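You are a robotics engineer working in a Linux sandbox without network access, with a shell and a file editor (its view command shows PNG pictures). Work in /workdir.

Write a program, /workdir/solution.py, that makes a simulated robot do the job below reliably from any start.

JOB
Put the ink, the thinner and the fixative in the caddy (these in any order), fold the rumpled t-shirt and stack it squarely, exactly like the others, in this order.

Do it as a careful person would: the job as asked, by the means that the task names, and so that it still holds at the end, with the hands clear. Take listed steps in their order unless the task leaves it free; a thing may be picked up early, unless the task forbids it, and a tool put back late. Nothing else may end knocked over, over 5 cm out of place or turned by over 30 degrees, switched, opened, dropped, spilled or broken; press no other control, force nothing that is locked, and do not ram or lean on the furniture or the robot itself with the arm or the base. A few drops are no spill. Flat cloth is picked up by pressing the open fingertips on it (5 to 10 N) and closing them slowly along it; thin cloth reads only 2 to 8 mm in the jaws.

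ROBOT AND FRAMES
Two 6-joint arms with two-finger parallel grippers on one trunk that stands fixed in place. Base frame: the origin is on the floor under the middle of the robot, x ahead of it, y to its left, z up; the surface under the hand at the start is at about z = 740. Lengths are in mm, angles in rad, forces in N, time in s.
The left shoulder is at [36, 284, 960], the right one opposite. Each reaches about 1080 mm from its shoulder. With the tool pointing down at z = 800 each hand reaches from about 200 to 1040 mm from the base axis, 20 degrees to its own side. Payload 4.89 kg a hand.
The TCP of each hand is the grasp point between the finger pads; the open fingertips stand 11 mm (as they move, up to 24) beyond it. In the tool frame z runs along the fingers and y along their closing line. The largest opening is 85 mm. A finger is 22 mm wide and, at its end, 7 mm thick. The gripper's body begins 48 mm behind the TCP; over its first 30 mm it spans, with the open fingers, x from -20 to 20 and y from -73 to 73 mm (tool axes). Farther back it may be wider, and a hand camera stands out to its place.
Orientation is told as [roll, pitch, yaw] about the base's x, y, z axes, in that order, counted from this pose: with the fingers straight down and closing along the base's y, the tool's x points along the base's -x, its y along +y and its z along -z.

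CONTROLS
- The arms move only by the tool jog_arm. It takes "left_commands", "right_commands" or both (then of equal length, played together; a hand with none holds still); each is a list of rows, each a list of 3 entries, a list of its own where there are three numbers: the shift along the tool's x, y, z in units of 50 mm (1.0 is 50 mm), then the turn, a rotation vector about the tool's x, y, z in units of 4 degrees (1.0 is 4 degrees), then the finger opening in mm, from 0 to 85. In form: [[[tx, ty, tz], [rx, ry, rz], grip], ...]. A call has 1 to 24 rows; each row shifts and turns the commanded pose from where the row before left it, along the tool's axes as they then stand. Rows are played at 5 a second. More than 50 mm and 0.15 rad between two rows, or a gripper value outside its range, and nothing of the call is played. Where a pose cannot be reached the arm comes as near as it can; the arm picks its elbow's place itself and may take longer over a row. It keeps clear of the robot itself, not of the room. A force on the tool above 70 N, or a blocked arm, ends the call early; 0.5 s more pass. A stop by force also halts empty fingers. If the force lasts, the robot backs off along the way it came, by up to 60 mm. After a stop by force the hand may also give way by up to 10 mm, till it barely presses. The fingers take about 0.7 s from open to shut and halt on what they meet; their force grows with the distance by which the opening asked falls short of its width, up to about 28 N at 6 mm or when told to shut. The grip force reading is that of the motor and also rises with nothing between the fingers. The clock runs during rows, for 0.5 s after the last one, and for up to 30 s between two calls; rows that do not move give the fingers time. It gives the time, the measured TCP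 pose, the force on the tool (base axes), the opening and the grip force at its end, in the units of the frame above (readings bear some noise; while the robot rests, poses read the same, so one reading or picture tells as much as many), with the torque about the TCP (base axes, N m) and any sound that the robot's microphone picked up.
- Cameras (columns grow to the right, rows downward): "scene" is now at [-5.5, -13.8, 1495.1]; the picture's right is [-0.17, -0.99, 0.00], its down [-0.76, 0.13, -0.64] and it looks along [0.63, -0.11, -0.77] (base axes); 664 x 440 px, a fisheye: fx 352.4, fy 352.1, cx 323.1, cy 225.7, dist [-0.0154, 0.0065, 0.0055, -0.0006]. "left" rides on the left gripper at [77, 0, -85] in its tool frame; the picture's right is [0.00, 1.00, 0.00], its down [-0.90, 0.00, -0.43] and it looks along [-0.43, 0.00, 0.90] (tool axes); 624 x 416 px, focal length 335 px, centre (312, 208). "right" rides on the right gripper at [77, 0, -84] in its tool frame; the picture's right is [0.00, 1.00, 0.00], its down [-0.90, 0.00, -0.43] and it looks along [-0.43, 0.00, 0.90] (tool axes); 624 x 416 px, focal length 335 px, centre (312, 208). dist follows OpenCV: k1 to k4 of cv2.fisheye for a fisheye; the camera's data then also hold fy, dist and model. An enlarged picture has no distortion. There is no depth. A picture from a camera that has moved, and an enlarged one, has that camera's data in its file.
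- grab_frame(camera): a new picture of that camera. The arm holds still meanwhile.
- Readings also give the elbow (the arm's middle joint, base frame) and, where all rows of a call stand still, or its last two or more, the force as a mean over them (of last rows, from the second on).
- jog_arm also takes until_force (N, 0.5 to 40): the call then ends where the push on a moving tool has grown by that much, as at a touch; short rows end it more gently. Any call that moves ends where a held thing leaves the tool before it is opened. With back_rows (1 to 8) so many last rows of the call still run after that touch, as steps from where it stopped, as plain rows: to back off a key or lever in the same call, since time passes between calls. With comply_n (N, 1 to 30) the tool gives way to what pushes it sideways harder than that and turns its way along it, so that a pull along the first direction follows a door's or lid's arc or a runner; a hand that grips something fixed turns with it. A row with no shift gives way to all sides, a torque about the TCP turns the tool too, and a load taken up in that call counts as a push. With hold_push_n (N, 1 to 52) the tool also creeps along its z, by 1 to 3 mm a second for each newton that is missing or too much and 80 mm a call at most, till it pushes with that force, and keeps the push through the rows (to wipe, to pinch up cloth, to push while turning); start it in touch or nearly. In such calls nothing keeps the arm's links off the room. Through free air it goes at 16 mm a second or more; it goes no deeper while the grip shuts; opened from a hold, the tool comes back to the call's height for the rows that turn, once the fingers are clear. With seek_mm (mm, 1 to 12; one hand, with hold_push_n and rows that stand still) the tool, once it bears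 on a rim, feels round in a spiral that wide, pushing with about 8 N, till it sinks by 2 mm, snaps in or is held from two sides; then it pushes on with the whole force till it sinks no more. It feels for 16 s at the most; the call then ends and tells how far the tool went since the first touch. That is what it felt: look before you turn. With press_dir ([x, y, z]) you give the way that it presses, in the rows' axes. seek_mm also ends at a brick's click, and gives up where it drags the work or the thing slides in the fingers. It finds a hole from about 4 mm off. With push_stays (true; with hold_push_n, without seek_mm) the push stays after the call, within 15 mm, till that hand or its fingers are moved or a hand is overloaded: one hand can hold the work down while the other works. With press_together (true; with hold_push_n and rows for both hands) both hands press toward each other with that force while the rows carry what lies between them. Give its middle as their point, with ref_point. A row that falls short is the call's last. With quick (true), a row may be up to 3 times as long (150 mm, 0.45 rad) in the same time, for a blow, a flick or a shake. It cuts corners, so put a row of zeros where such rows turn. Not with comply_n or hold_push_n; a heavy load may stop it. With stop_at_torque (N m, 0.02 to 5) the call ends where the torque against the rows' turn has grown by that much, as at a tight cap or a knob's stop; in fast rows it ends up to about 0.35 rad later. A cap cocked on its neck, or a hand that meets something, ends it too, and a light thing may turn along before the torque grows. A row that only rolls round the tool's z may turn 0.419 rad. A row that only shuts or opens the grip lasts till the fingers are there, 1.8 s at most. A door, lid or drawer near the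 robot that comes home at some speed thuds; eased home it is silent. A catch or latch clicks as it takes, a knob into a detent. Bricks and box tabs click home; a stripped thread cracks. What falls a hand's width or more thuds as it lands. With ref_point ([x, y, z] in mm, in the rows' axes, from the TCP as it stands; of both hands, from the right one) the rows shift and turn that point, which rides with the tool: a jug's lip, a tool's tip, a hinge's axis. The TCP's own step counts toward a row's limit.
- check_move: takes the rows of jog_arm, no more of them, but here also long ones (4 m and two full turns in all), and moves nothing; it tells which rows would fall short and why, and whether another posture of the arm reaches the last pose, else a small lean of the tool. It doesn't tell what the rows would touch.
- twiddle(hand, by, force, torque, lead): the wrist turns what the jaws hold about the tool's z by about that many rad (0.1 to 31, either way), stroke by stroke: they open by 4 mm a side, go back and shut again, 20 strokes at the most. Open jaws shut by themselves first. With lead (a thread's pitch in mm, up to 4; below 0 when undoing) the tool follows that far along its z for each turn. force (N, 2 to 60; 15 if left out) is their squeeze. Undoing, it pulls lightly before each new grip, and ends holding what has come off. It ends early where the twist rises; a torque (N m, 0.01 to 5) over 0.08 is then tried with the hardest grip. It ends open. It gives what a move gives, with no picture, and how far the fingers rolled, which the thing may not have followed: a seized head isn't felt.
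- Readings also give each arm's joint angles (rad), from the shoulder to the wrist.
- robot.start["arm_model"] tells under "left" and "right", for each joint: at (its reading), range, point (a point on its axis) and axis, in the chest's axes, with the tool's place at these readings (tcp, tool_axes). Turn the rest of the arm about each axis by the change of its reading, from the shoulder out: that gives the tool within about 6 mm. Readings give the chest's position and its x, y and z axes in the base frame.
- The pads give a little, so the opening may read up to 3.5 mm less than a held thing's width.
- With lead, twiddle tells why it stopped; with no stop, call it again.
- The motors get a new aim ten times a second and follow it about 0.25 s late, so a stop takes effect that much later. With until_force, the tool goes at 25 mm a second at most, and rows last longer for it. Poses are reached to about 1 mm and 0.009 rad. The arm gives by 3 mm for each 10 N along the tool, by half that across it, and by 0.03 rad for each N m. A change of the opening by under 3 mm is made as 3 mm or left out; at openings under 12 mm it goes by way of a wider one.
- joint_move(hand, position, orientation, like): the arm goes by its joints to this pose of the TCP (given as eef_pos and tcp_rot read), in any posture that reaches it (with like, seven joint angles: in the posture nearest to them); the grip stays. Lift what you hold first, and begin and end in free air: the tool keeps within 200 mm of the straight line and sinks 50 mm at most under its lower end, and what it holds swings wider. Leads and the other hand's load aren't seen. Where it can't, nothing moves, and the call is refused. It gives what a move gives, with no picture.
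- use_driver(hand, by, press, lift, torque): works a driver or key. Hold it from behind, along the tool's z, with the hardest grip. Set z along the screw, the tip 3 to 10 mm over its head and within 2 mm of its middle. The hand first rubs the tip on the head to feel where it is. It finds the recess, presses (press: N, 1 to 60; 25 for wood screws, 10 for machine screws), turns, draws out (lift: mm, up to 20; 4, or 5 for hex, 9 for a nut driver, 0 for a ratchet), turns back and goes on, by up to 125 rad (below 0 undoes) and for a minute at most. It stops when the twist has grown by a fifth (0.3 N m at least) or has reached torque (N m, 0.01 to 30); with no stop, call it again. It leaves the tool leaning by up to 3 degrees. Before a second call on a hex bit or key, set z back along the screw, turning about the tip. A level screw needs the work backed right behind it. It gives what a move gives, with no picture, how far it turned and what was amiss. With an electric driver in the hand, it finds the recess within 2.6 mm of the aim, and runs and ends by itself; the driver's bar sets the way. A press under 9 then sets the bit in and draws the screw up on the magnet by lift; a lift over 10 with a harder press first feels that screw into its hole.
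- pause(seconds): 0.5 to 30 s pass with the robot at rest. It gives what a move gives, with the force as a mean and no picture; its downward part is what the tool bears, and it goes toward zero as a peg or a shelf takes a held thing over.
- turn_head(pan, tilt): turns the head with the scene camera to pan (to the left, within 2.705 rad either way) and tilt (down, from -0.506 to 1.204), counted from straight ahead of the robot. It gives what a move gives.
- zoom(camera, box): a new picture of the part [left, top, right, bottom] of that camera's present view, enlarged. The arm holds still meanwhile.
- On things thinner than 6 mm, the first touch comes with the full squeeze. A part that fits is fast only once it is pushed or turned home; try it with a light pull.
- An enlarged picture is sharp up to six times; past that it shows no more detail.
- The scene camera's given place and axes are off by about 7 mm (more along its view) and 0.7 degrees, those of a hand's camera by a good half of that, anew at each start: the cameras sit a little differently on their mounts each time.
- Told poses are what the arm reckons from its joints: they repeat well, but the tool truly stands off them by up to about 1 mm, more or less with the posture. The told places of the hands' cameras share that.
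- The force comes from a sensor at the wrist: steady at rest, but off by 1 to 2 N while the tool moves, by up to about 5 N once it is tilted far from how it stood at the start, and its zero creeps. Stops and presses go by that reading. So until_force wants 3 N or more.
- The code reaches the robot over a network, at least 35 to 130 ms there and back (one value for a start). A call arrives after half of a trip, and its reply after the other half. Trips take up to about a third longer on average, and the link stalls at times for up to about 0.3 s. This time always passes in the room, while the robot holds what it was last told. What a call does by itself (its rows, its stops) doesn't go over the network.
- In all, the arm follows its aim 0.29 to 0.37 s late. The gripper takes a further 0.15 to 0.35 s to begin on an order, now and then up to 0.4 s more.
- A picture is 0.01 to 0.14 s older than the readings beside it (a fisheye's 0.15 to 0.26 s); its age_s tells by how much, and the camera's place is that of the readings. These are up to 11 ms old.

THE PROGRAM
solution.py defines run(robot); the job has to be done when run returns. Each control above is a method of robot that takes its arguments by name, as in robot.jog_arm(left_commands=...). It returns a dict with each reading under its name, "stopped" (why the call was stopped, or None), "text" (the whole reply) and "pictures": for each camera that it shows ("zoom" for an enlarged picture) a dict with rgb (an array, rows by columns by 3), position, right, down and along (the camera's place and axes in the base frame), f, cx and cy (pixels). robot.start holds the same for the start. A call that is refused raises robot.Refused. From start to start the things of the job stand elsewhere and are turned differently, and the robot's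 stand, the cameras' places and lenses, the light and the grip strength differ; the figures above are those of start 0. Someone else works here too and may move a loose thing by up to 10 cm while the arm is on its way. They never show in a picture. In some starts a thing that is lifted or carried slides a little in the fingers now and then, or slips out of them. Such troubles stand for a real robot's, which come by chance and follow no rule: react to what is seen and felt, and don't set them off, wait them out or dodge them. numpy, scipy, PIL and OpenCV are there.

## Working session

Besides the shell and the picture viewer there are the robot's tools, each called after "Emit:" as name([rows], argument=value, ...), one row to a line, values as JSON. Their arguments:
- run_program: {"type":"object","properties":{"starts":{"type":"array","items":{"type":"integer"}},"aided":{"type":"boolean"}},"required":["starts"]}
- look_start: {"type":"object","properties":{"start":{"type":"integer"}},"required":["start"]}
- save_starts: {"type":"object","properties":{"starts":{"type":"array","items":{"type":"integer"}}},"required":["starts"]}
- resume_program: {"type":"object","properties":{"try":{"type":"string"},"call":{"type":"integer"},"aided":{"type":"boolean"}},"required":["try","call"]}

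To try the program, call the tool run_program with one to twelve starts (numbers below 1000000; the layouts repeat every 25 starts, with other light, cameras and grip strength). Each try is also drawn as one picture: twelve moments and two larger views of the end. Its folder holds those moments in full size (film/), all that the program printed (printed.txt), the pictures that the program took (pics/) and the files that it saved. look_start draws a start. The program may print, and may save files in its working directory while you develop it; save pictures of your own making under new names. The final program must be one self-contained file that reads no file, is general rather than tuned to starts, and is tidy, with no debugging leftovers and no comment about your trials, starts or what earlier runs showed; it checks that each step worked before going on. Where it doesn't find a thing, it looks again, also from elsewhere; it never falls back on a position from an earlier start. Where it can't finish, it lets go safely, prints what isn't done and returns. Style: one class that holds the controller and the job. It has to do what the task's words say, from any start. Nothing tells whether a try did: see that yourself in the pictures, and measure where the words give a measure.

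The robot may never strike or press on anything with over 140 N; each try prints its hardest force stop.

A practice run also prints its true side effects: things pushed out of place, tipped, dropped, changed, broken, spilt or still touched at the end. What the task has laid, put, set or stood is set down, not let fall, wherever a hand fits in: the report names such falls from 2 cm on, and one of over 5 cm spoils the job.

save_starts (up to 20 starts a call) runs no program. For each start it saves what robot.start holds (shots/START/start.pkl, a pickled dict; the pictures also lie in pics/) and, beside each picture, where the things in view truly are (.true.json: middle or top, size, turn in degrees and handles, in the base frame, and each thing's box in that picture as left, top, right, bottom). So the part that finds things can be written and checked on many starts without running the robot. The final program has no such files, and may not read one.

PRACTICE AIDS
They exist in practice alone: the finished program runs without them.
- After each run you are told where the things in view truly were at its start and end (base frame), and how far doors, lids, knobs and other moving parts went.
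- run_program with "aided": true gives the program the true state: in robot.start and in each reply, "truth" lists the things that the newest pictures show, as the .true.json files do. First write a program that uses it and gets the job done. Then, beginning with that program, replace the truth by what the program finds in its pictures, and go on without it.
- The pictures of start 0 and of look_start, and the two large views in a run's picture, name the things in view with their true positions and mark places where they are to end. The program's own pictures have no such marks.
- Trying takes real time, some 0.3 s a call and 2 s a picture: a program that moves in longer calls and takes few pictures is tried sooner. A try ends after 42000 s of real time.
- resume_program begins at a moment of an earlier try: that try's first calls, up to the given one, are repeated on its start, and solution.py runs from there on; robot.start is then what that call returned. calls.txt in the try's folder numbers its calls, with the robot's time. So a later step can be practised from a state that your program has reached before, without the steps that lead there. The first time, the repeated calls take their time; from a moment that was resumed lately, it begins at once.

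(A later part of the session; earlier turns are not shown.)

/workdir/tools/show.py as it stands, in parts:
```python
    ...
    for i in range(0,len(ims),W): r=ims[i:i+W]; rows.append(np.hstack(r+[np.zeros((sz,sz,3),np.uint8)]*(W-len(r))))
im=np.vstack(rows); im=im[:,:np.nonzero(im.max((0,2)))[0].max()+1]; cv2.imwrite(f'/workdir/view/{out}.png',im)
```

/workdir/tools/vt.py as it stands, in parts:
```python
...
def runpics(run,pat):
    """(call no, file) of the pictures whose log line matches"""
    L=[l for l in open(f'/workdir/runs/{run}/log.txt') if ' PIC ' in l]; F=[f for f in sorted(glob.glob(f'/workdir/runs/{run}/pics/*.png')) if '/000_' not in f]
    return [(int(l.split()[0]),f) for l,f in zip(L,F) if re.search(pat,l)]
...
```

Emit:
run_program(starts=[275,276,277,278,279,281,283,284,286,287,296,298], aided=true)

```text
start 275: the program ran to its end; ended at 330 s after 185 calls; force stops 0; side effects: none; picture: runs/021_start275/film.png
truly, at the start (base frame, mm): ink middle [442.0, 17.0, 777.0], turned -4.0 degrees; paint caddy top [640.0, -65.0, 744.0], turned -90.0 degrees; thinner middle [560.0, -52.0, 777.0], turned 120.0 degrees; fixative middle [455.0, 106.0, 777.0], turned 37.0 degrees; painted t-shirt middle [839.0, -41.0, 772.0], its own corners (two of the hem, then the upper outer ends) [[765.0, -13.0, 741.0], [835.0, -34.0, 741.0], [845.0, -151.0, 741.0], [820.0, 52.0, 741.0]], the middle of its top edge [907.0, -95.0, 745.0], 21% lying open; caddy middle [640.0, -65.0, 757.0], turned -90.0 degrees; folded white t-shirt middle [384.0, -141.0, 771.0], turned -88.0 degrees; folded white t-shirt middle [394.0, -137.0, 750.0], turned -91.0 degrees
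truly, at the end (base frame, mm): ink middle [644.0, -62.0, 781.0], turned -6.0 degrees; paint caddy top [640.0, -65.0, 744.0], turned -90.0 degrees; thinner middle [643.0, -118.0, 781.0], turned 148.0 degrees; fixative middle [645.0, -17.0, 781.0], turned 38.0 degrees; painted t-shirt middle [370.0, -139.0, 797.0], its own corners (two of the hem, then the upper outer ends) [[460.0, -95.0, 785.0], [440.0, -186.0, 787.0], [402.0, -117.0, 793.0], [396.0, -159.0, 809.0]], the middle of its top edge [485.0, -143.0, 783.0], 27% lying open
layout 0 BY
hem pinch [3.2, 4.3]
stack pinch [6.5, 6.8]
fault 8
end 330 2130

start 276: the program ran to its end; ended at 350 s after 196 calls; force stops 0; side effects: none; picture: runs/021_start276/film.png
truly, at the start (base frame, mm): ink middle [388.0, 90.0, 777.0], turned -57.0 degrees; paint caddy top [572.0, -72.0, 744.0], turned -100.0 degrees; thinner middle [455.0, 101.0, 777.0], turned -138.0 degrees; fixative middle [677.0, 97.0, 777.0], turned -46.0 degrees; painted t-shirt middle [788.0, -96.0, 772.0], its own corners (two of the hem, then the upper outer ends) [[709.0, -99.0, 741.0], [782.0, -92.0, 741.0], [836.0, -195.0, 741.0], [735.0, -18.0, 741.0]], the middle of its top edge [871.0, -120.0, 745.0], 21% lying open; caddy middle [572.0, -72.0, 757.0], turned -100.0 degrees; folded white t-shirt middle [350.0, -118.0, 771.0], turned -88.0 degrees; folded white t-shirt middle [360.0, -112.0, 750.0], turned -90.0 degrees
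truly, at the end (base frame, mm): ink middle [583.0, -22.0, 781.0], turned -56.0 degrees; paint caddy top [572.0, -72.0, 744.0], turned -100.0 degrees; thinner middle [574.0, -76.0, 781.0], turned -97.0 degrees; fixative middle [567.0, -123.0, 781.0], turned -48.0 degrees; painted t-shirt middle [333.0, -126.0, 796.0], its own corners (two of the hem, then the upper outer ends) [[400.0, -98.0, 783.0], [405.0, -175.0, 785.0], [387.0, -88.0, 802.0], [394.0, -155.0, 788.0]], the middle of its top edge [462.0, -110.0, 783.0], 30% lying open
layout 1 BZ
hem pinch [2.0, 2.0]
stack pinch [2.0, 5.6]
stack pinch [7.3]
fault 20
end 349 2549

start 277: the program ran to its end; ended at 446 s after 236 calls; force stops 0; side effects: none; picture: runs/021_start277/film.png
truly, at the start (base frame, mm): ink middle [734.0, 31.0, 777.0], turned -128.0 degrees; paint caddy top [726.0, -193.0, 744.0], turned 44.0 degrees; thinner middle [661.0, -76.0, 777.0], turned -64.0 degrees; fixative middle [847.0, -31.0, 777.0], turned -96.0 degrees; painted t-shirt middle [867.0, -319.0, 772.0], its own corners (two of the hem, then the upper outer ends) [[802.0, -273.0, 741.0], [864.0, -311.0, 741.0], [844.0, -427.0, 741.0], [871.0, -224.0, 741.0]], the middle of its top edge [918.0, -388.0, 745.0], 20% lying open; folded white t-shirt middle [515.0, 27.0, 771.0], turned -132.0 degrees; folded white t-shirt middle [527.0, 23.0, 750.0], turned -135.0 degrees; caddy middle [726.0, -193.0, 757.0], turned 44.0 degrees
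truly, at the end (base frame, mm): ink middle [763.0, -153.0, 781.0], turned -128.0 degrees; paint caddy top [726.0, -193.0, 744.0], turned 43.0 degrees; thinner middle [691.0, -222.0, 781.0], turned -48.0 degrees; fixative middle [727.0, -189.0, 781.0], turned -96.0 degrees; painted t-shirt middle [498.0, 35.0, 796.0], its own corners (two of the hem, then the upper outer ends) [[606.0, -5.0, 787.0], [509.0, -39.0, 796.0], [533.0, -23.0, 803.0], [546.0, 37.0, 802.0]], the middle of its top edge [598.0, -38.0, 783.0], 31% lying open
layout 2 AX
hem pinch [3.0, 2.7]
stack pinch [7.6, 8.4]
fault 21
end 446 2879

start 278: the program ran to its end; ended at 347 s after 189 calls; force stops 0; side effects: none; picture: runs/021_start278/film.png
truly, at the start (base frame, mm): ink middle [571.0, 30.0, 777.0], turned -72.0 degrees; paint caddy top [619.0, -221.0, 744.0], turned -104.0 degrees; thinner middle [668.0, 99.0, 777.0], turned 52.0 degrees; fixative middle [712.0, -48.0, 777.0], turned -167.0 degrees; painted t-shirt middle [895.0, -152.0, 772.0], its own corners (two of the hem, then the upper outer ends) [[822.0, -184.0, 741.0], [887.0, -151.0, 741.0], [976.0, -227.0, 741.0], [816.0, -100.0, 741.0]], the middle of its top edge [981.0, -143.0, 745.0], 20% lying open; caddy middle [619.0, -221.0, 757.0], turned -104.0 degrees; folded white t-shirt middle [389.0, -192.0, 771.0], turned -91.0 degrees; folded white t-shirt middle [399.0, -190.0, 750.0], turned -94.0 degrees
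truly, at the end (base frame, mm): ink middle [620.0, -218.0, 781.0], turned -72.0 degrees; paint caddy top [619.0, -221.0, 744.0], turned -104.0 degrees; thinner middle [633.0, -170.0, 781.0], turned 52.0 degrees; fixative middle [608.0, -266.0, 781.0], turned -168.0 degrees; painted t-shirt middle [378.0, -186.0, 794.0], its own corners (two of the hem, then the upper outer ends) [[474.0, -140.0, 783.0], [465.0, -230.0, 786.0], [411.0, -145.0, 801.0], [398.0, -213.0, 799.0]], the middle of its top edge [500.0, -196.0, 783.0], 29% lying open; folded white t-shirt middle [389.0, -192.0, 771.0], turned -91.0 degrees; folded white t-shirt middle [399.0, -190.0, 750.0], turned -94.0 degrees
layout 3 BX
hem pinch [4.8, 2.4]
stack pinch [7.1, 8.8]
fault 14
end 347 2353

start 279: the program ran to its end; ended at 332 s after 186 calls; force stops 0; side effects: none; picture: runs/021_start279/film.png
truly, at the start (base frame, mm): ink middle [530.0, 29.0, 777.0], turned -180.0 degrees; paint caddy top [572.0, -100.0, 744.0], turned -114.0 degrees; thinner middle [681.0, 31.0, 777.0], turned -38.0 degrees; fixative middle [508.0, 90.0, 777.0], turned -139.0 degrees; painted t-shirt middle [857.0, -85.0, 772.0], its own corners (two of the hem, then the upper outer ends) [[778.0, -89.0, 741.0], [850.0, -81.0, 741.0], [906.0, -184.0, 741.0], [803.0, -7.0, 741.0]], the middle of its top edge [941.0, -108.0, 745.0], 21% lying open; caddy middle [572.0, -100.0, 757.0], turned -114.0 degrees; folded white t-shirt middle [350.0, -141.0, 771.0], turned -90.0 degrees; folded white t-shirt middle [360.0, -138.0, 750.0], turned -92.0 degrees
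truly, at the end (base frame, mm): ink middle [556.0, -145.0, 781.0], turned 167.0 degrees; paint caddy top [572.0, -100.0, 744.0], turned -114.0 degrees; thinner middle [576.0, -100.0, 781.0], turned -37.0 degrees; fixative middle [595.0, -55.0, 781.0], turned -139.0 degrees; painted t-shirt middle [340.0, -135.0, 800.0], its own corners (two of the hem, then the upper outer ends) [[431.0, -98.0, 783.0], [403.0, -172.0, 800.0], [379.0, -97.0, 818.0], [365.0, -148.0, 799.0]], the middle of its top edge [456.0, -129.0, 783.0], 26% lying open
layout 4 BZ
hem pinch [2.9, 3.2]
stack pinch [6.5, 6.5]
fault 11
end 332 2127

start 281: the program ran to its end; ended at 334 s after 188 calls; force stops 0; side effects: none; picture: runs/021_start281/film.png
truly, at the start (base frame, mm): ink middle [744.0, 202.0, 777.0], turned 30.0 degrees; paint caddy top [610.0, -57.0, 744.0], turned -110.0 degrees; thinner middle [440.0, 124.0, 777.0], turned -155.0 degrees; fixative middle [592.0, 133.0, 777.0], turned -118.0 degrees; painted t-shirt middle [788.0, -60.0, 772.0], its own corners (two of the hem, then the upper outer ends) [[710.0, -76.0, 741.0], [780.0, -58.0, 741.0], [851.0, -151.0, 741.0], [722.0, 8.0, 741.0]], the middle of its top edge [874.0, -71.0, 745.0], 21% lying open; caddy middle [610.0, -57.0, 757.0], turned -110.0 degrees; folded white t-shirt middle [353.0, -70.0, 771.0], turned -88.0 degrees; folded white t-shirt middle [363.0, -65.0, 750.0], turned -91.0 degrees
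truly, at the end (base frame, mm): ink middle [627.0, -12.0, 781.0], turned 30.0 degrees; paint caddy top [610.0, -57.0, 744.0], turned -110.0 degrees; thinner middle [610.0, -53.0, 781.0], turned -155.0 degrees; fixative middle [592.0, -104.0, 781.0], turned -117.0 degrees; painted t-shirt middle [332.0, -53.0, 793.0], its own corners (two of the hem, then the upper outer ends) [[380.0, 31.0, 770.0], [404.0, -107.0, 788.0], [367.0, -16.0, 795.0], [385.0, -72.0, 791.0]], the middle of its top edge [465.0, -72.0, 783.0], 31% lying open
layout 6 CY
hem pinch [2.0, 2.5]
stack pinch [5.2, 6.8]
fault 20
end 334 2184

start 283: the program ran to its end; ended at 332 s after 189 calls; force stops 0; side effects: none; picture: runs/021_start283/film.png
truly, at the start (base frame, mm): ink middle [437.0, 66.0, 777.0], turned 26.0 degrees; paint caddy top [659.0, -94.0, 744.0], turned -54.0 degrees; thinner middle [535.0, 146.0, 777.0], turned 22.0 degrees; fixative middle [639.0, 29.0, 777.0], turned 144.0 degrees; painted t-shirt middle [886.0, 31.0, 772.0], its own corners (two of the hem, then the upper outer ends) [[808.0, 44.0, 741.0], [880.0, 36.0, 741.0], [912.0, -77.0, 741.0], [850.0, 118.0, 741.0]], the middle of its top edge [962.0, -10.0, 745.0], 20% lying open; caddy middle [659.0, -94.0, 757.0], turned -54.0 degrees; folded white t-shirt middle [399.0, -123.0, 771.0], turned -89.0 degrees; folded white t-shirt middle [409.0, -119.0, 750.0], turned -91.0 degrees
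truly, at the end (base frame, mm): ink middle [631.0, -53.0, 781.0], turned 24.0 degrees; paint caddy top [659.0, -94.0, 744.0], turned -54.0 degrees; thinner middle [661.0, -93.0, 781.0], turned 22.0 degrees; fixative middle [689.0, -134.0, 781.0], turned 145.0 degrees; painted t-shirt middle [389.0, -128.0, 795.0], its own corners (two of the hem, then the upper outer ends) [[491.0, -70.0, 785.0], [462.0, -194.0, 785.0], [436.0, -95.0, 798.0], [420.0, -150.0, 792.0]], the middle of its top edge [507.0, -127.0, 783.0], 28% lying open
layout 8 CZ
hem pinch [2.0, 2.3]
stack pinch [5.2, 6.7]
fault 14
end 332 2217

start 284: the program ran to its end; ended at 389 s after 217 calls; force stops 0; side effects: none; picture: runs/021_start284/film.png
truly, at the start (base frame, mm): ink middle [403.0, -5.0, 777.0], turned -111.0 degrees; paint caddy top [611.0, -167.0, 744.0], turned -85.0 degrees; thinner middle [466.0, 9.0, 777.0], turned 33.0 degrees; fixative middle [689.0, 116.0, 777.0], turned -175.0 degrees; painted t-shirt middle [782.0, -73.0, 772.0], its own corners (two of the hem, then the upper outer ends) [[710.0, -106.0, 741.0], [775.0, -72.0, 741.0], [865.0, -147.0, 741.0], [703.0, -22.0, 741.0]], the middle of its top edge [868.0, -63.0, 745.0], 21% lying open; caddy middle [611.0, -167.0, 757.0], turned -85.0 degrees; folded white t-shirt middle [353.0, -160.0, 771.0], turned -89.0 degrees; folded white t-shirt middle [363.0, -156.0, 750.0], turned -91.0 degrees
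truly, at the end (base frame, mm): ink middle [612.0, -163.0, 781.0], turned -111.0 degrees; paint caddy top [611.0, -167.0, 744.0], turned -85.0 degrees; thinner middle [616.0, -217.0, 781.0], turned 109.0 degrees; fixative middle [609.0, -119.0, 781.0], turned -176.0 degrees; painted t-shirt middle [336.0, -161.0, 795.0], its own corners (two of the hem, then the upper outer ends) [[414.0, -82.0, 784.0], [397.0, -188.0, 786.0], [377.0, -116.0, 801.0], [376.0, -182.0, 800.0]], the middle of its top edge [465.0, -156.0, 783.0], 30% lying open; folded white t-shirt middle [353.0, -160.0, 771.0], turned -89.0 degrees
layout 9 AY
hem pinch [4.3, 4.1]
stack pinch [5.1, 6.5]
fault 18
end 389 2576

start 286: the program ran to its end; ended at 387 s after 212 calls; force stops 0; side effects: none; picture: runs/021_start286/film.png
truly, at the start (base frame, mm): ink middle [348.0, 46.0, 777.0], turned -155.0 degrees; paint caddy top [590.0, 128.0, 744.0], turned -38.0 degrees; thinner middle [402.0, 96.0, 777.0], turned 166.0 degrees; fixative middle [436.0, 5.0, 777.0], turned -1.0 degrees; painted t-shirt middle [816.0, -136.0, 772.0], its own corners (two of the hem, then the upper outer ends) [[739.0, -118.0, 741.0], [811.0, -130.0, 741.0], [836.0, -244.0, 741.0], [785.0, -47.0, 741.0]], the middle of its top edge [891.0, -181.0, 745.0], 21% lying open; caddy middle [590.0, 128.0, 757.0], turned -38.0 degrees; folded white t-shirt middle [387.0, -160.0, 771.0], turned -91.0 degrees; folded white t-shirt middle [397.0, -158.0, 750.0], turned -94.0 degrees
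truly, at the end (base frame, mm): ink middle [547.0, 160.0, 781.0], turned -154.0 degrees; paint caddy top [590.0, 128.0, 744.0], turned -38.0 degrees; thinner middle [626.0, 99.0, 781.0], turned -118.0 degrees; fixative middle [588.0, 128.0, 781.0], turned 0.0 degrees; painted t-shirt middle [353.0, -155.0, 796.0], its own corners (two of the hem, then the upper outer ends) [[401.0, -132.0, 787.0], [399.0, -220.0, 788.0], [412.0, -134.0, 793.0], [391.0, -184.0, 798.0]], the middle of its top edge [491.0, -159.0, 783.0], 29% lying open; folded white t-shirt middle [387.0, -160.0, 771.0], turned -91.0 degrees
layout 11 CZ
hem pinch [4.0, 3.1]
stack pinch [7.9, 6.5]
fault 32
end 387 2450

start 287: the program ran to its end; ended at 320 s after 186 calls; force stops 0; side effects: none; picture: runs/021_start287/film.png
truly, at the start (base frame, mm): ink middle [639.0, -25.0, 777.0], turned 120.0 degrees; paint caddy top [664.0, -178.0, 744.0], turned -83.0 degrees; thinner middle [627.0, 100.0, 777.0], turned -102.0 degrees; fixative middle [521.0, 51.0, 777.0], turned -59.0 degrees; painted t-shirt middle [805.0, -41.0, 772.0], its own corners (two of the hem, then the upper outer ends) [[735.0, -78.0, 741.0], [797.0, -41.0, 741.0], [890.0, -111.0, 741.0], [724.0, 7.0, 741.0]], the middle of its top edge [890.0, -28.0, 745.0], 21% lying open; folded white t-shirt middle [353.0, -160.0, 771.0], turned -89.0 degrees; caddy middle [664.0, -178.0, 757.0], turned -83.0 degrees; folded white t-shirt middle [363.0, -156.0, 750.0], turned -91.0 degrees
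truly, at the end (base frame, mm): ink middle [670.0, -227.0, 781.0], turned 120.0 degrees; paint caddy top [664.0, -178.0, 744.0], turned -83.0 degrees; thinner middle [658.0, -128.0, 781.0], turned -102.0 degrees; fixative middle [665.0, -178.0, 781.0], turned -58.0 degrees; painted t-shirt middle [347.0, -165.0, 796.0], its own corners (two of the hem, then the upper outer ends) [[442.0, -132.0, 788.0], [422.0, -210.0, 791.0], [377.0, -122.0, 800.0], [365.0, -194.0, 797.0]], the middle of its top edge [469.0, -164.0, 781.0], 27% lying open; folded white t-shirt middle [353.0, -160.0, 771.0], turned -89.0 degrees
layout 12 AZ
hem pinch [4.4, 5.7]
stack pinch [6.3, 8.0]
fault 14
end 320 2076

start 296: the program ran to its end; ended at 422 s after 241 calls; force stops 0; side effects: none; picture: runs/021_start296/film.png
truly, at the start (base frame, mm): ink middle [713.0, -131.0, 777.0], turned -23.0 degrees; paint caddy top [666.0, -289.0, 744.0], turned -105.0 degrees; thinner middle [888.0, -80.0, 777.0], turned -55.0 degrees; fixative middle [738.0, 57.0, 777.0], turned 138.0 degrees; painted t-shirt middle [887.0, -342.0, 772.0], its own corners (two of the hem, then the upper outer ends) [[820.0, -301.0, 741.0], [884.0, -335.0, 741.0], [871.0, -451.0, 741.0], [886.0, -248.0, 741.0]], the middle of its top edge [943.0, -408.0, 745.0], 20% lying open; caddy middle [666.0, -289.0, 757.0], turned -105.0 degrees; folded white t-shirt middle [486.0, -82.0, 771.0], turned -133.0 degrees; folded white t-shirt middle [497.0, -86.0, 750.0], turned -135.0 degrees
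truly, at the end (base frame, mm): ink middle [653.0, -334.0, 781.0], turned -25.0 degrees; paint caddy top [666.0, -289.0, 744.0], turned -105.0 degrees; thinner middle [665.0, -286.0, 781.0], turned -54.0 degrees; fixative middle [678.0, -239.0, 781.0], turned 138.0 degrees; painted t-shirt middle [460.0, -71.0, 795.0], its own corners (two of the hem, then the upper outer ends) [[526.0, -87.0, 784.0], [458.0, -175.0, 787.0], [530.0, -83.0, 793.0], [476.0, -112.0, 788.0]], the middle of its top edge [553.0, -161.0, 783.0], 31% lying open
layout 21 AZ
hem pinch [4.0, 2.7]
stack pinch [7.1, 4.8]
fault 21
end 422 2686

start 298: the program ran to its end; ended at 403 s after 223 calls; force stops 0; side effects: none; picture: runs/021_start298/film.png
truly, at the start (base frame, mm): ink middle [642.0, -89.0, 777.0], turned -151.0 degrees; paint caddy top [615.0, -313.0, 744.0], turned -113.0 degrees; thinner middle [861.0, -222.0, 777.0], turned 132.0 degrees; fixative middle [742.0, -217.0, 777.0], turned 123.0 degrees; painted t-shirt middle [820.0, -411.0, 772.0], its own corners (two of the hem, then the upper outer ends) [[752.0, -370.0, 741.0], [816.0, -404.0, 741.0], [803.0, -521.0, 741.0], [819.0, -317.0, 741.0]], the middle of its top edge [875.0, -478.0, 745.0], 21% lying open; caddy middle [615.0, -313.0, 757.0], turned -113.0 degrees; folded white t-shirt middle [419.0, -150.0, 771.0], turned -134.0 degrees; folded white t-shirt middle [429.0, -155.0, 750.0], turned -136.0 degrees
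truly, at the end (base frame, mm): ink middle [617.0, -312.0, 781.0], turned -150.0 degrees; paint caddy top [615.0, -313.0, 744.0], turned -113.0 degrees; thinner middle [636.0, -265.0, 781.0], turned 133.0 degrees; fixative middle [597.0, -356.0, 781.0], turned 140.0 degrees; painted t-shirt middle [404.0, -136.0, 797.0], its own corners (two of the hem, then the upper outer ends) [[495.0, -144.0, 783.0], [430.0, -203.0, 784.0], [451.0, -167.0, 796.0], [417.0, -193.0, 795.0]], the middle of its top edge [483.0, -237.0, 783.0], 28% lying open; caddy middle [615.0, -313.0, 757.0], turned -113.0 degrees; folded white t-shirt middle [419.0, -150.0, 771.0], turned -134.0 degrees
layout 23 CX
hem pinch [4.0, 3.2]
stack pinch [6.5, 7.6]
fault 15
end 403 2754
```

```bash
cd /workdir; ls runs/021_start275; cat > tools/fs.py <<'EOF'
"""fs.py PRE OUT tags cols scale [starts]: sheet of the dev wrapper's snapshots"""
import sys,glob,cv2,numpy as np,re
pre,out,tags,cols,scale=sys.argv[1:6]; cols=int(cols); scale=float(scale)
runs=[f'/workdir/runs/{pre}_start{s}' for s in sys.argv[6:]] or sorted(glob.glob(f'/workdir/runs/{pre}_start*'))
ims=[]
for r in runs:
    v=open(r+'/log.txt').readline().split()[-1]
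    for t in tags.split(','):
        F=sorted(glob.glob(f'{r}/[fp][0-9][0-9][0-9]_{t}.png'))
        for f in F[-1:]:
            im=cv2.imread(f); im=cv2.resize(im,None,fx=scale,fy=scale,interpolation=cv2.INTER_AREA if scale<1 else cv2.INTER_CUBIC); cv2.putText(im,r.split('start')[1]+' '+v,(3,14),0,.5,(0,255,255)); ims.append(im)
H,W=max(i.shape[0] for i in ims),max(i.shape[1] for i in ims)
ims=[cv2.copyMakeBorder(i,0,H-i.shape[0],0,W-i.shape[1],0) for i in ims]; ims+=[np.zeros_like(ims[0])]*(-len(ims)%cols)
cv2.imwrite(f'/workdir/view/{out}.png',np.vstack([np.hstack(ims[i:i+cols]) for i in range(0,len(ims),cols)]))
EOF
python3 tools/fs.py 021 a packet,stack 6 1; python3 tools/fs.py 021 b strip,slid 8 0.8; grep -h "SETBACK" runs/021*/log.txt
```

```text
calls.txt
f134_strip.png
f152_packet.png
f179_stack.png
film
film.png
log.txt
p141_hem_pinched.png
p144_hem_held.png
p147_hem_open.png
p166_stack_pinched.png
p171_stack_held.png
p174_stack_open.png
pics
printed.txt
solution.py
```

View /workdir/view/a.png

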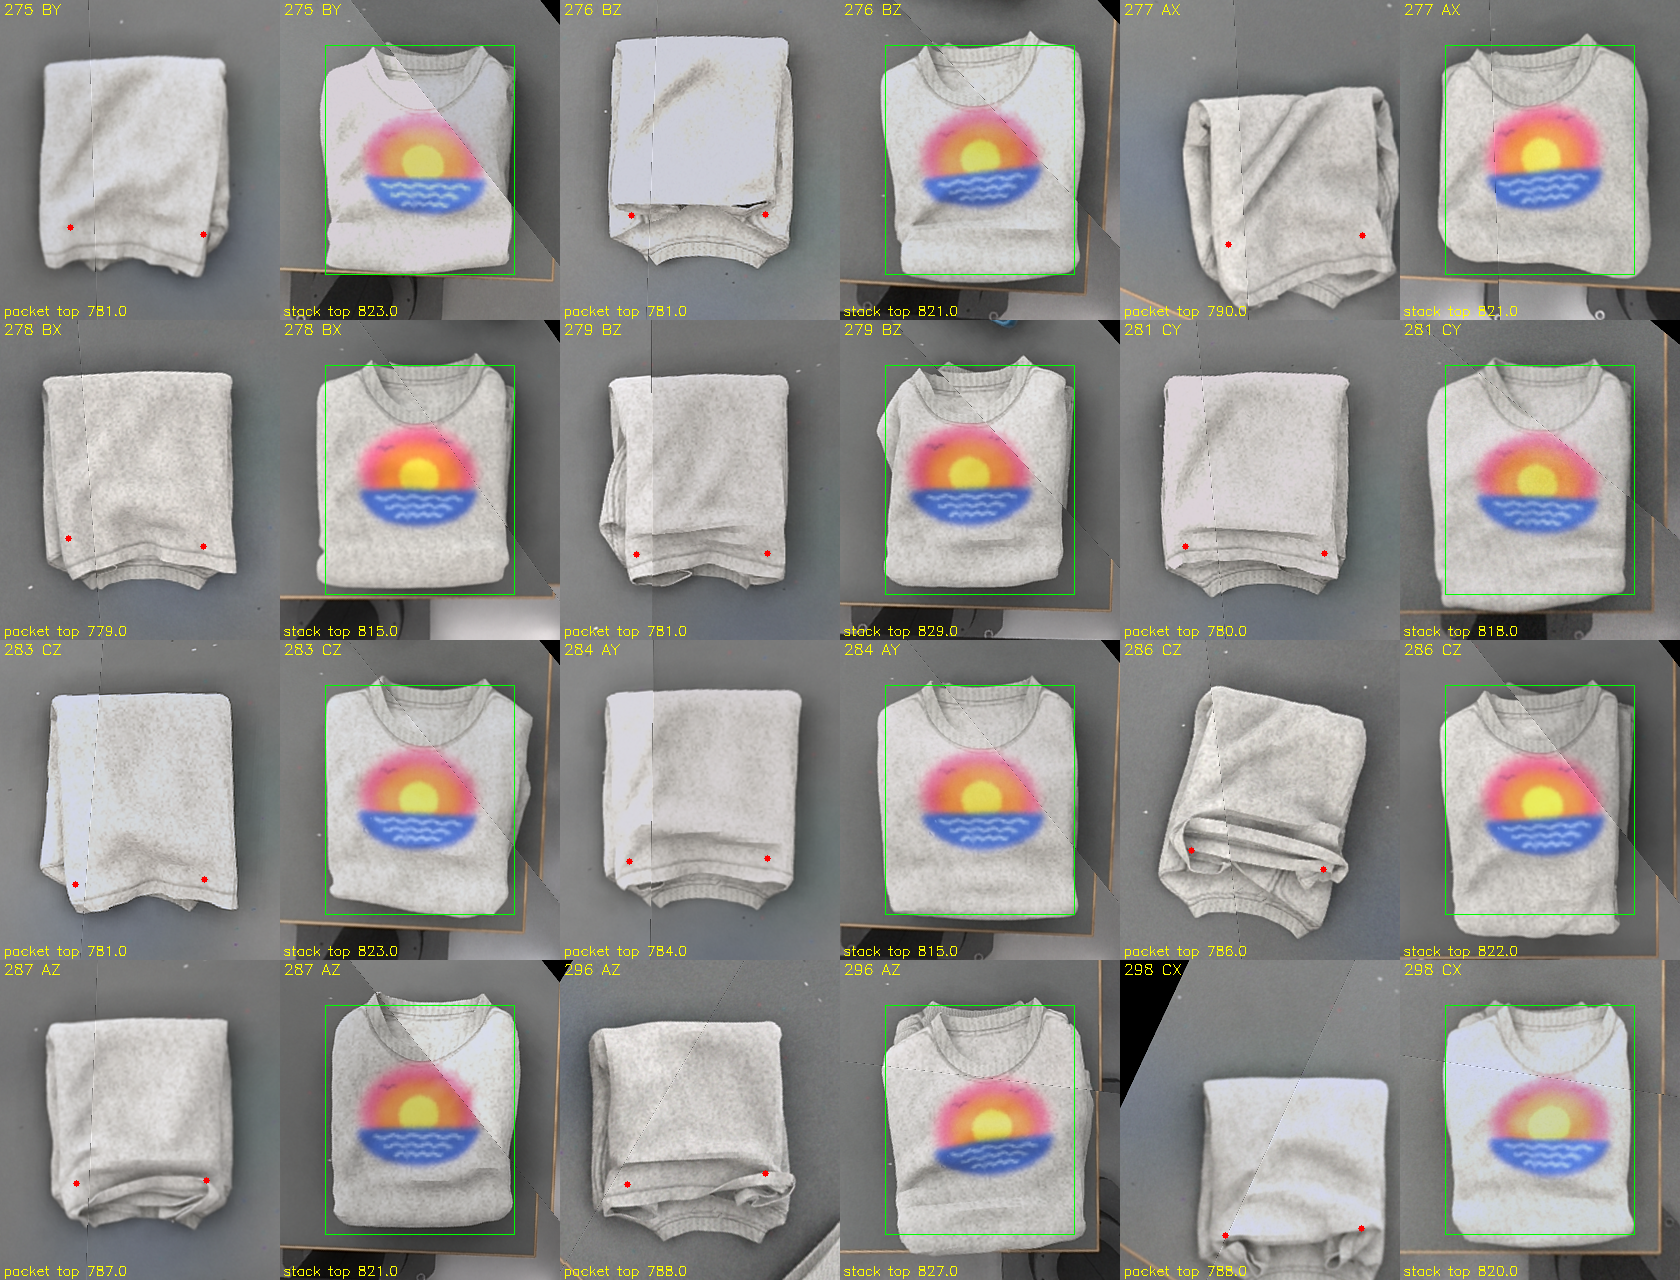

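View /workdir/view/b.png

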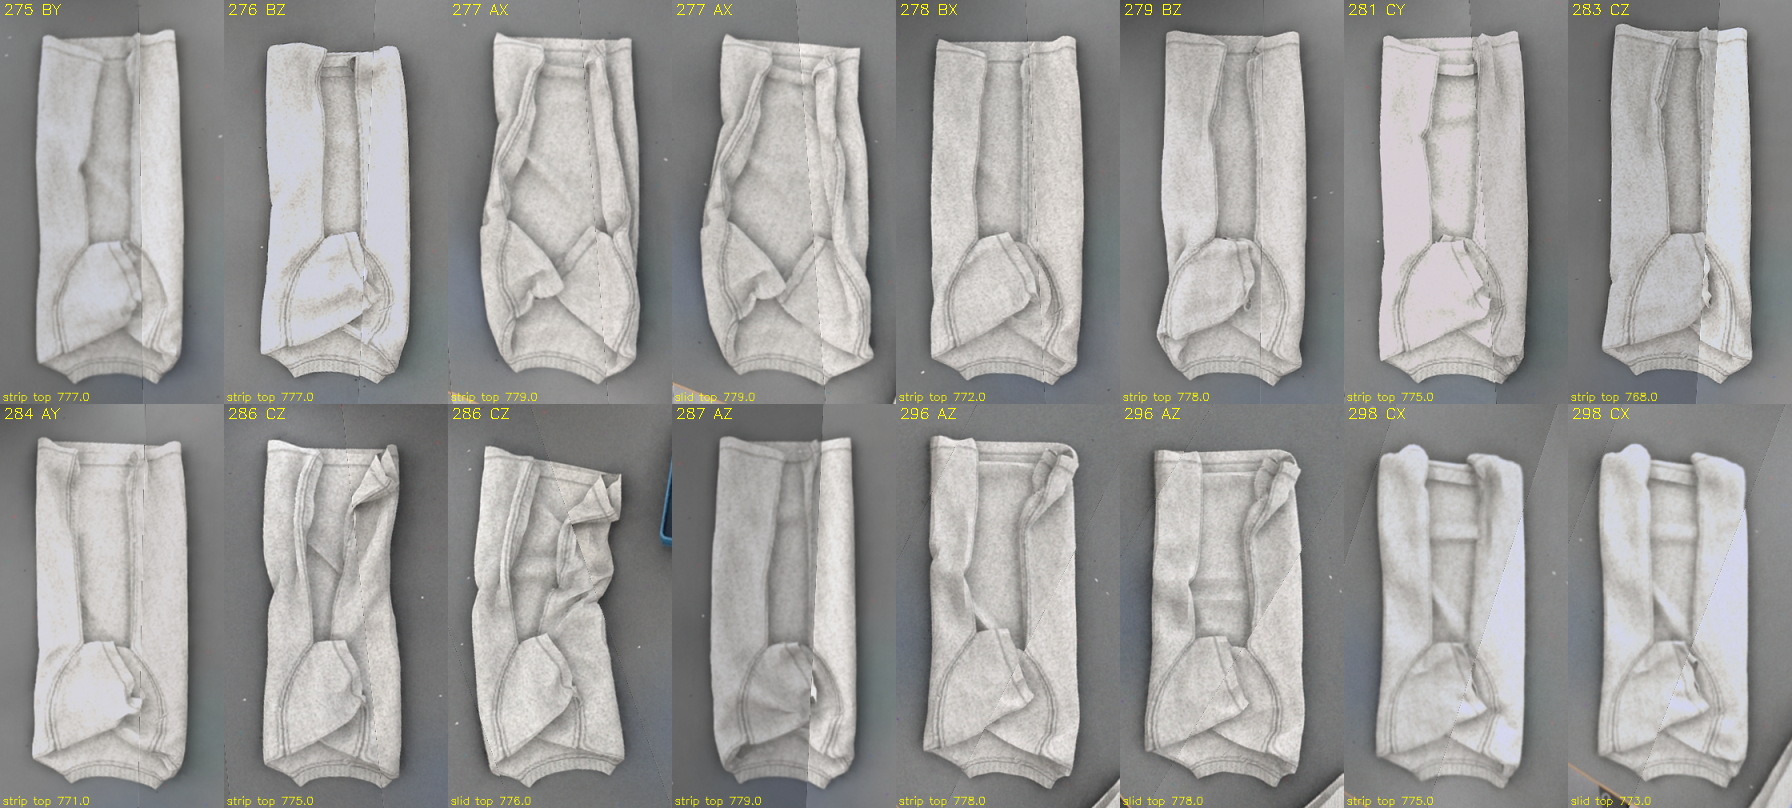

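```bash
cd /workdir; python3 tools/fs.py 021 a stack_pinched,stack_held,stack_open 3 0.5 275 276 278 279 284 287 298; ls runs/021_start278/film; cat tools/side.py; grep -h "top_z" runs/021_start278/log.txt | tail -3 | cut -c1-400
```

```text
00_0s.png
01_24s.png
02_40s.png
03_63s.png
04_89s.png
05_108s.png
06_130s.png
07_175s.png
08_222s.png
09_278s.png
10_313s.png
11_347s.png
"""side.py PRE OUT starts : enlarged last head view + second hand view of the stack"""
import sys; exec(open('/workdir/tools/vt.py').read())
pre,out=sys.argv[1:3]; ims=[]
for st in sys.argv[3:]:
    run=f'{pre}_start{st}'; j,_=setup(run); c=j.pile[0][0]
    L=looks(run,'pile')[-1][1]
    for f in (runpics(run,'overview')[-1][1],L[0]):
        p=loadpic(f); col,row,d=j.project(p,[[c[0],c[1],780]]); h=p['f']*175/d[0]
        M=np.array([[h/150,0,col[0]-h],[0,h/150,row[0]-h]],float); im=cv2.warpAffine(p['rgb'],M,(300,300),flags=cv2.INTER_CUBIC|cv2.WARP_INVERSE_MAP); cv2.putText(im,st,(3,14),0,.5,(255,255,0)); ims.append(im)
sheet(out,ims,6)
174 t=326.8 stack/let_go/peek PIC 47 left {'own_corners': [[474, -140, 783], [464, -230, 786], [411, -146, 801], [398, -213, 799]], 'neck': [500, -196, 783], 'top_z': 834, 'lies_open': 0.25, 'centre': [383, -186, 796], 'size': None, 'yaw': None}
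177 t=328.7 stack/let_go/peek PIC 49 left {'own_corners': [[474, -140, 783], [465, -230, 786], [411, -145, 801], [398, -213, 799]], 'neck': [500, -196, 783], 'top_z': 832, 'lies_open': 0.26, 'centre': [381, -186, 796], 'size': None, 'yaw': None}
181 t=334.4 stack_fault/survey/picture PIC 51 right {'own_corners': [[474, -140, 783], [465, -230, 786], [411, -145, 801], [398, -213, 799]], 'neck': [500, -196, 783], 'top_z': 815, 'lies_open': 0.29, 'centre': [378, -186, 794], 'size': None, 'yaw': None}
```

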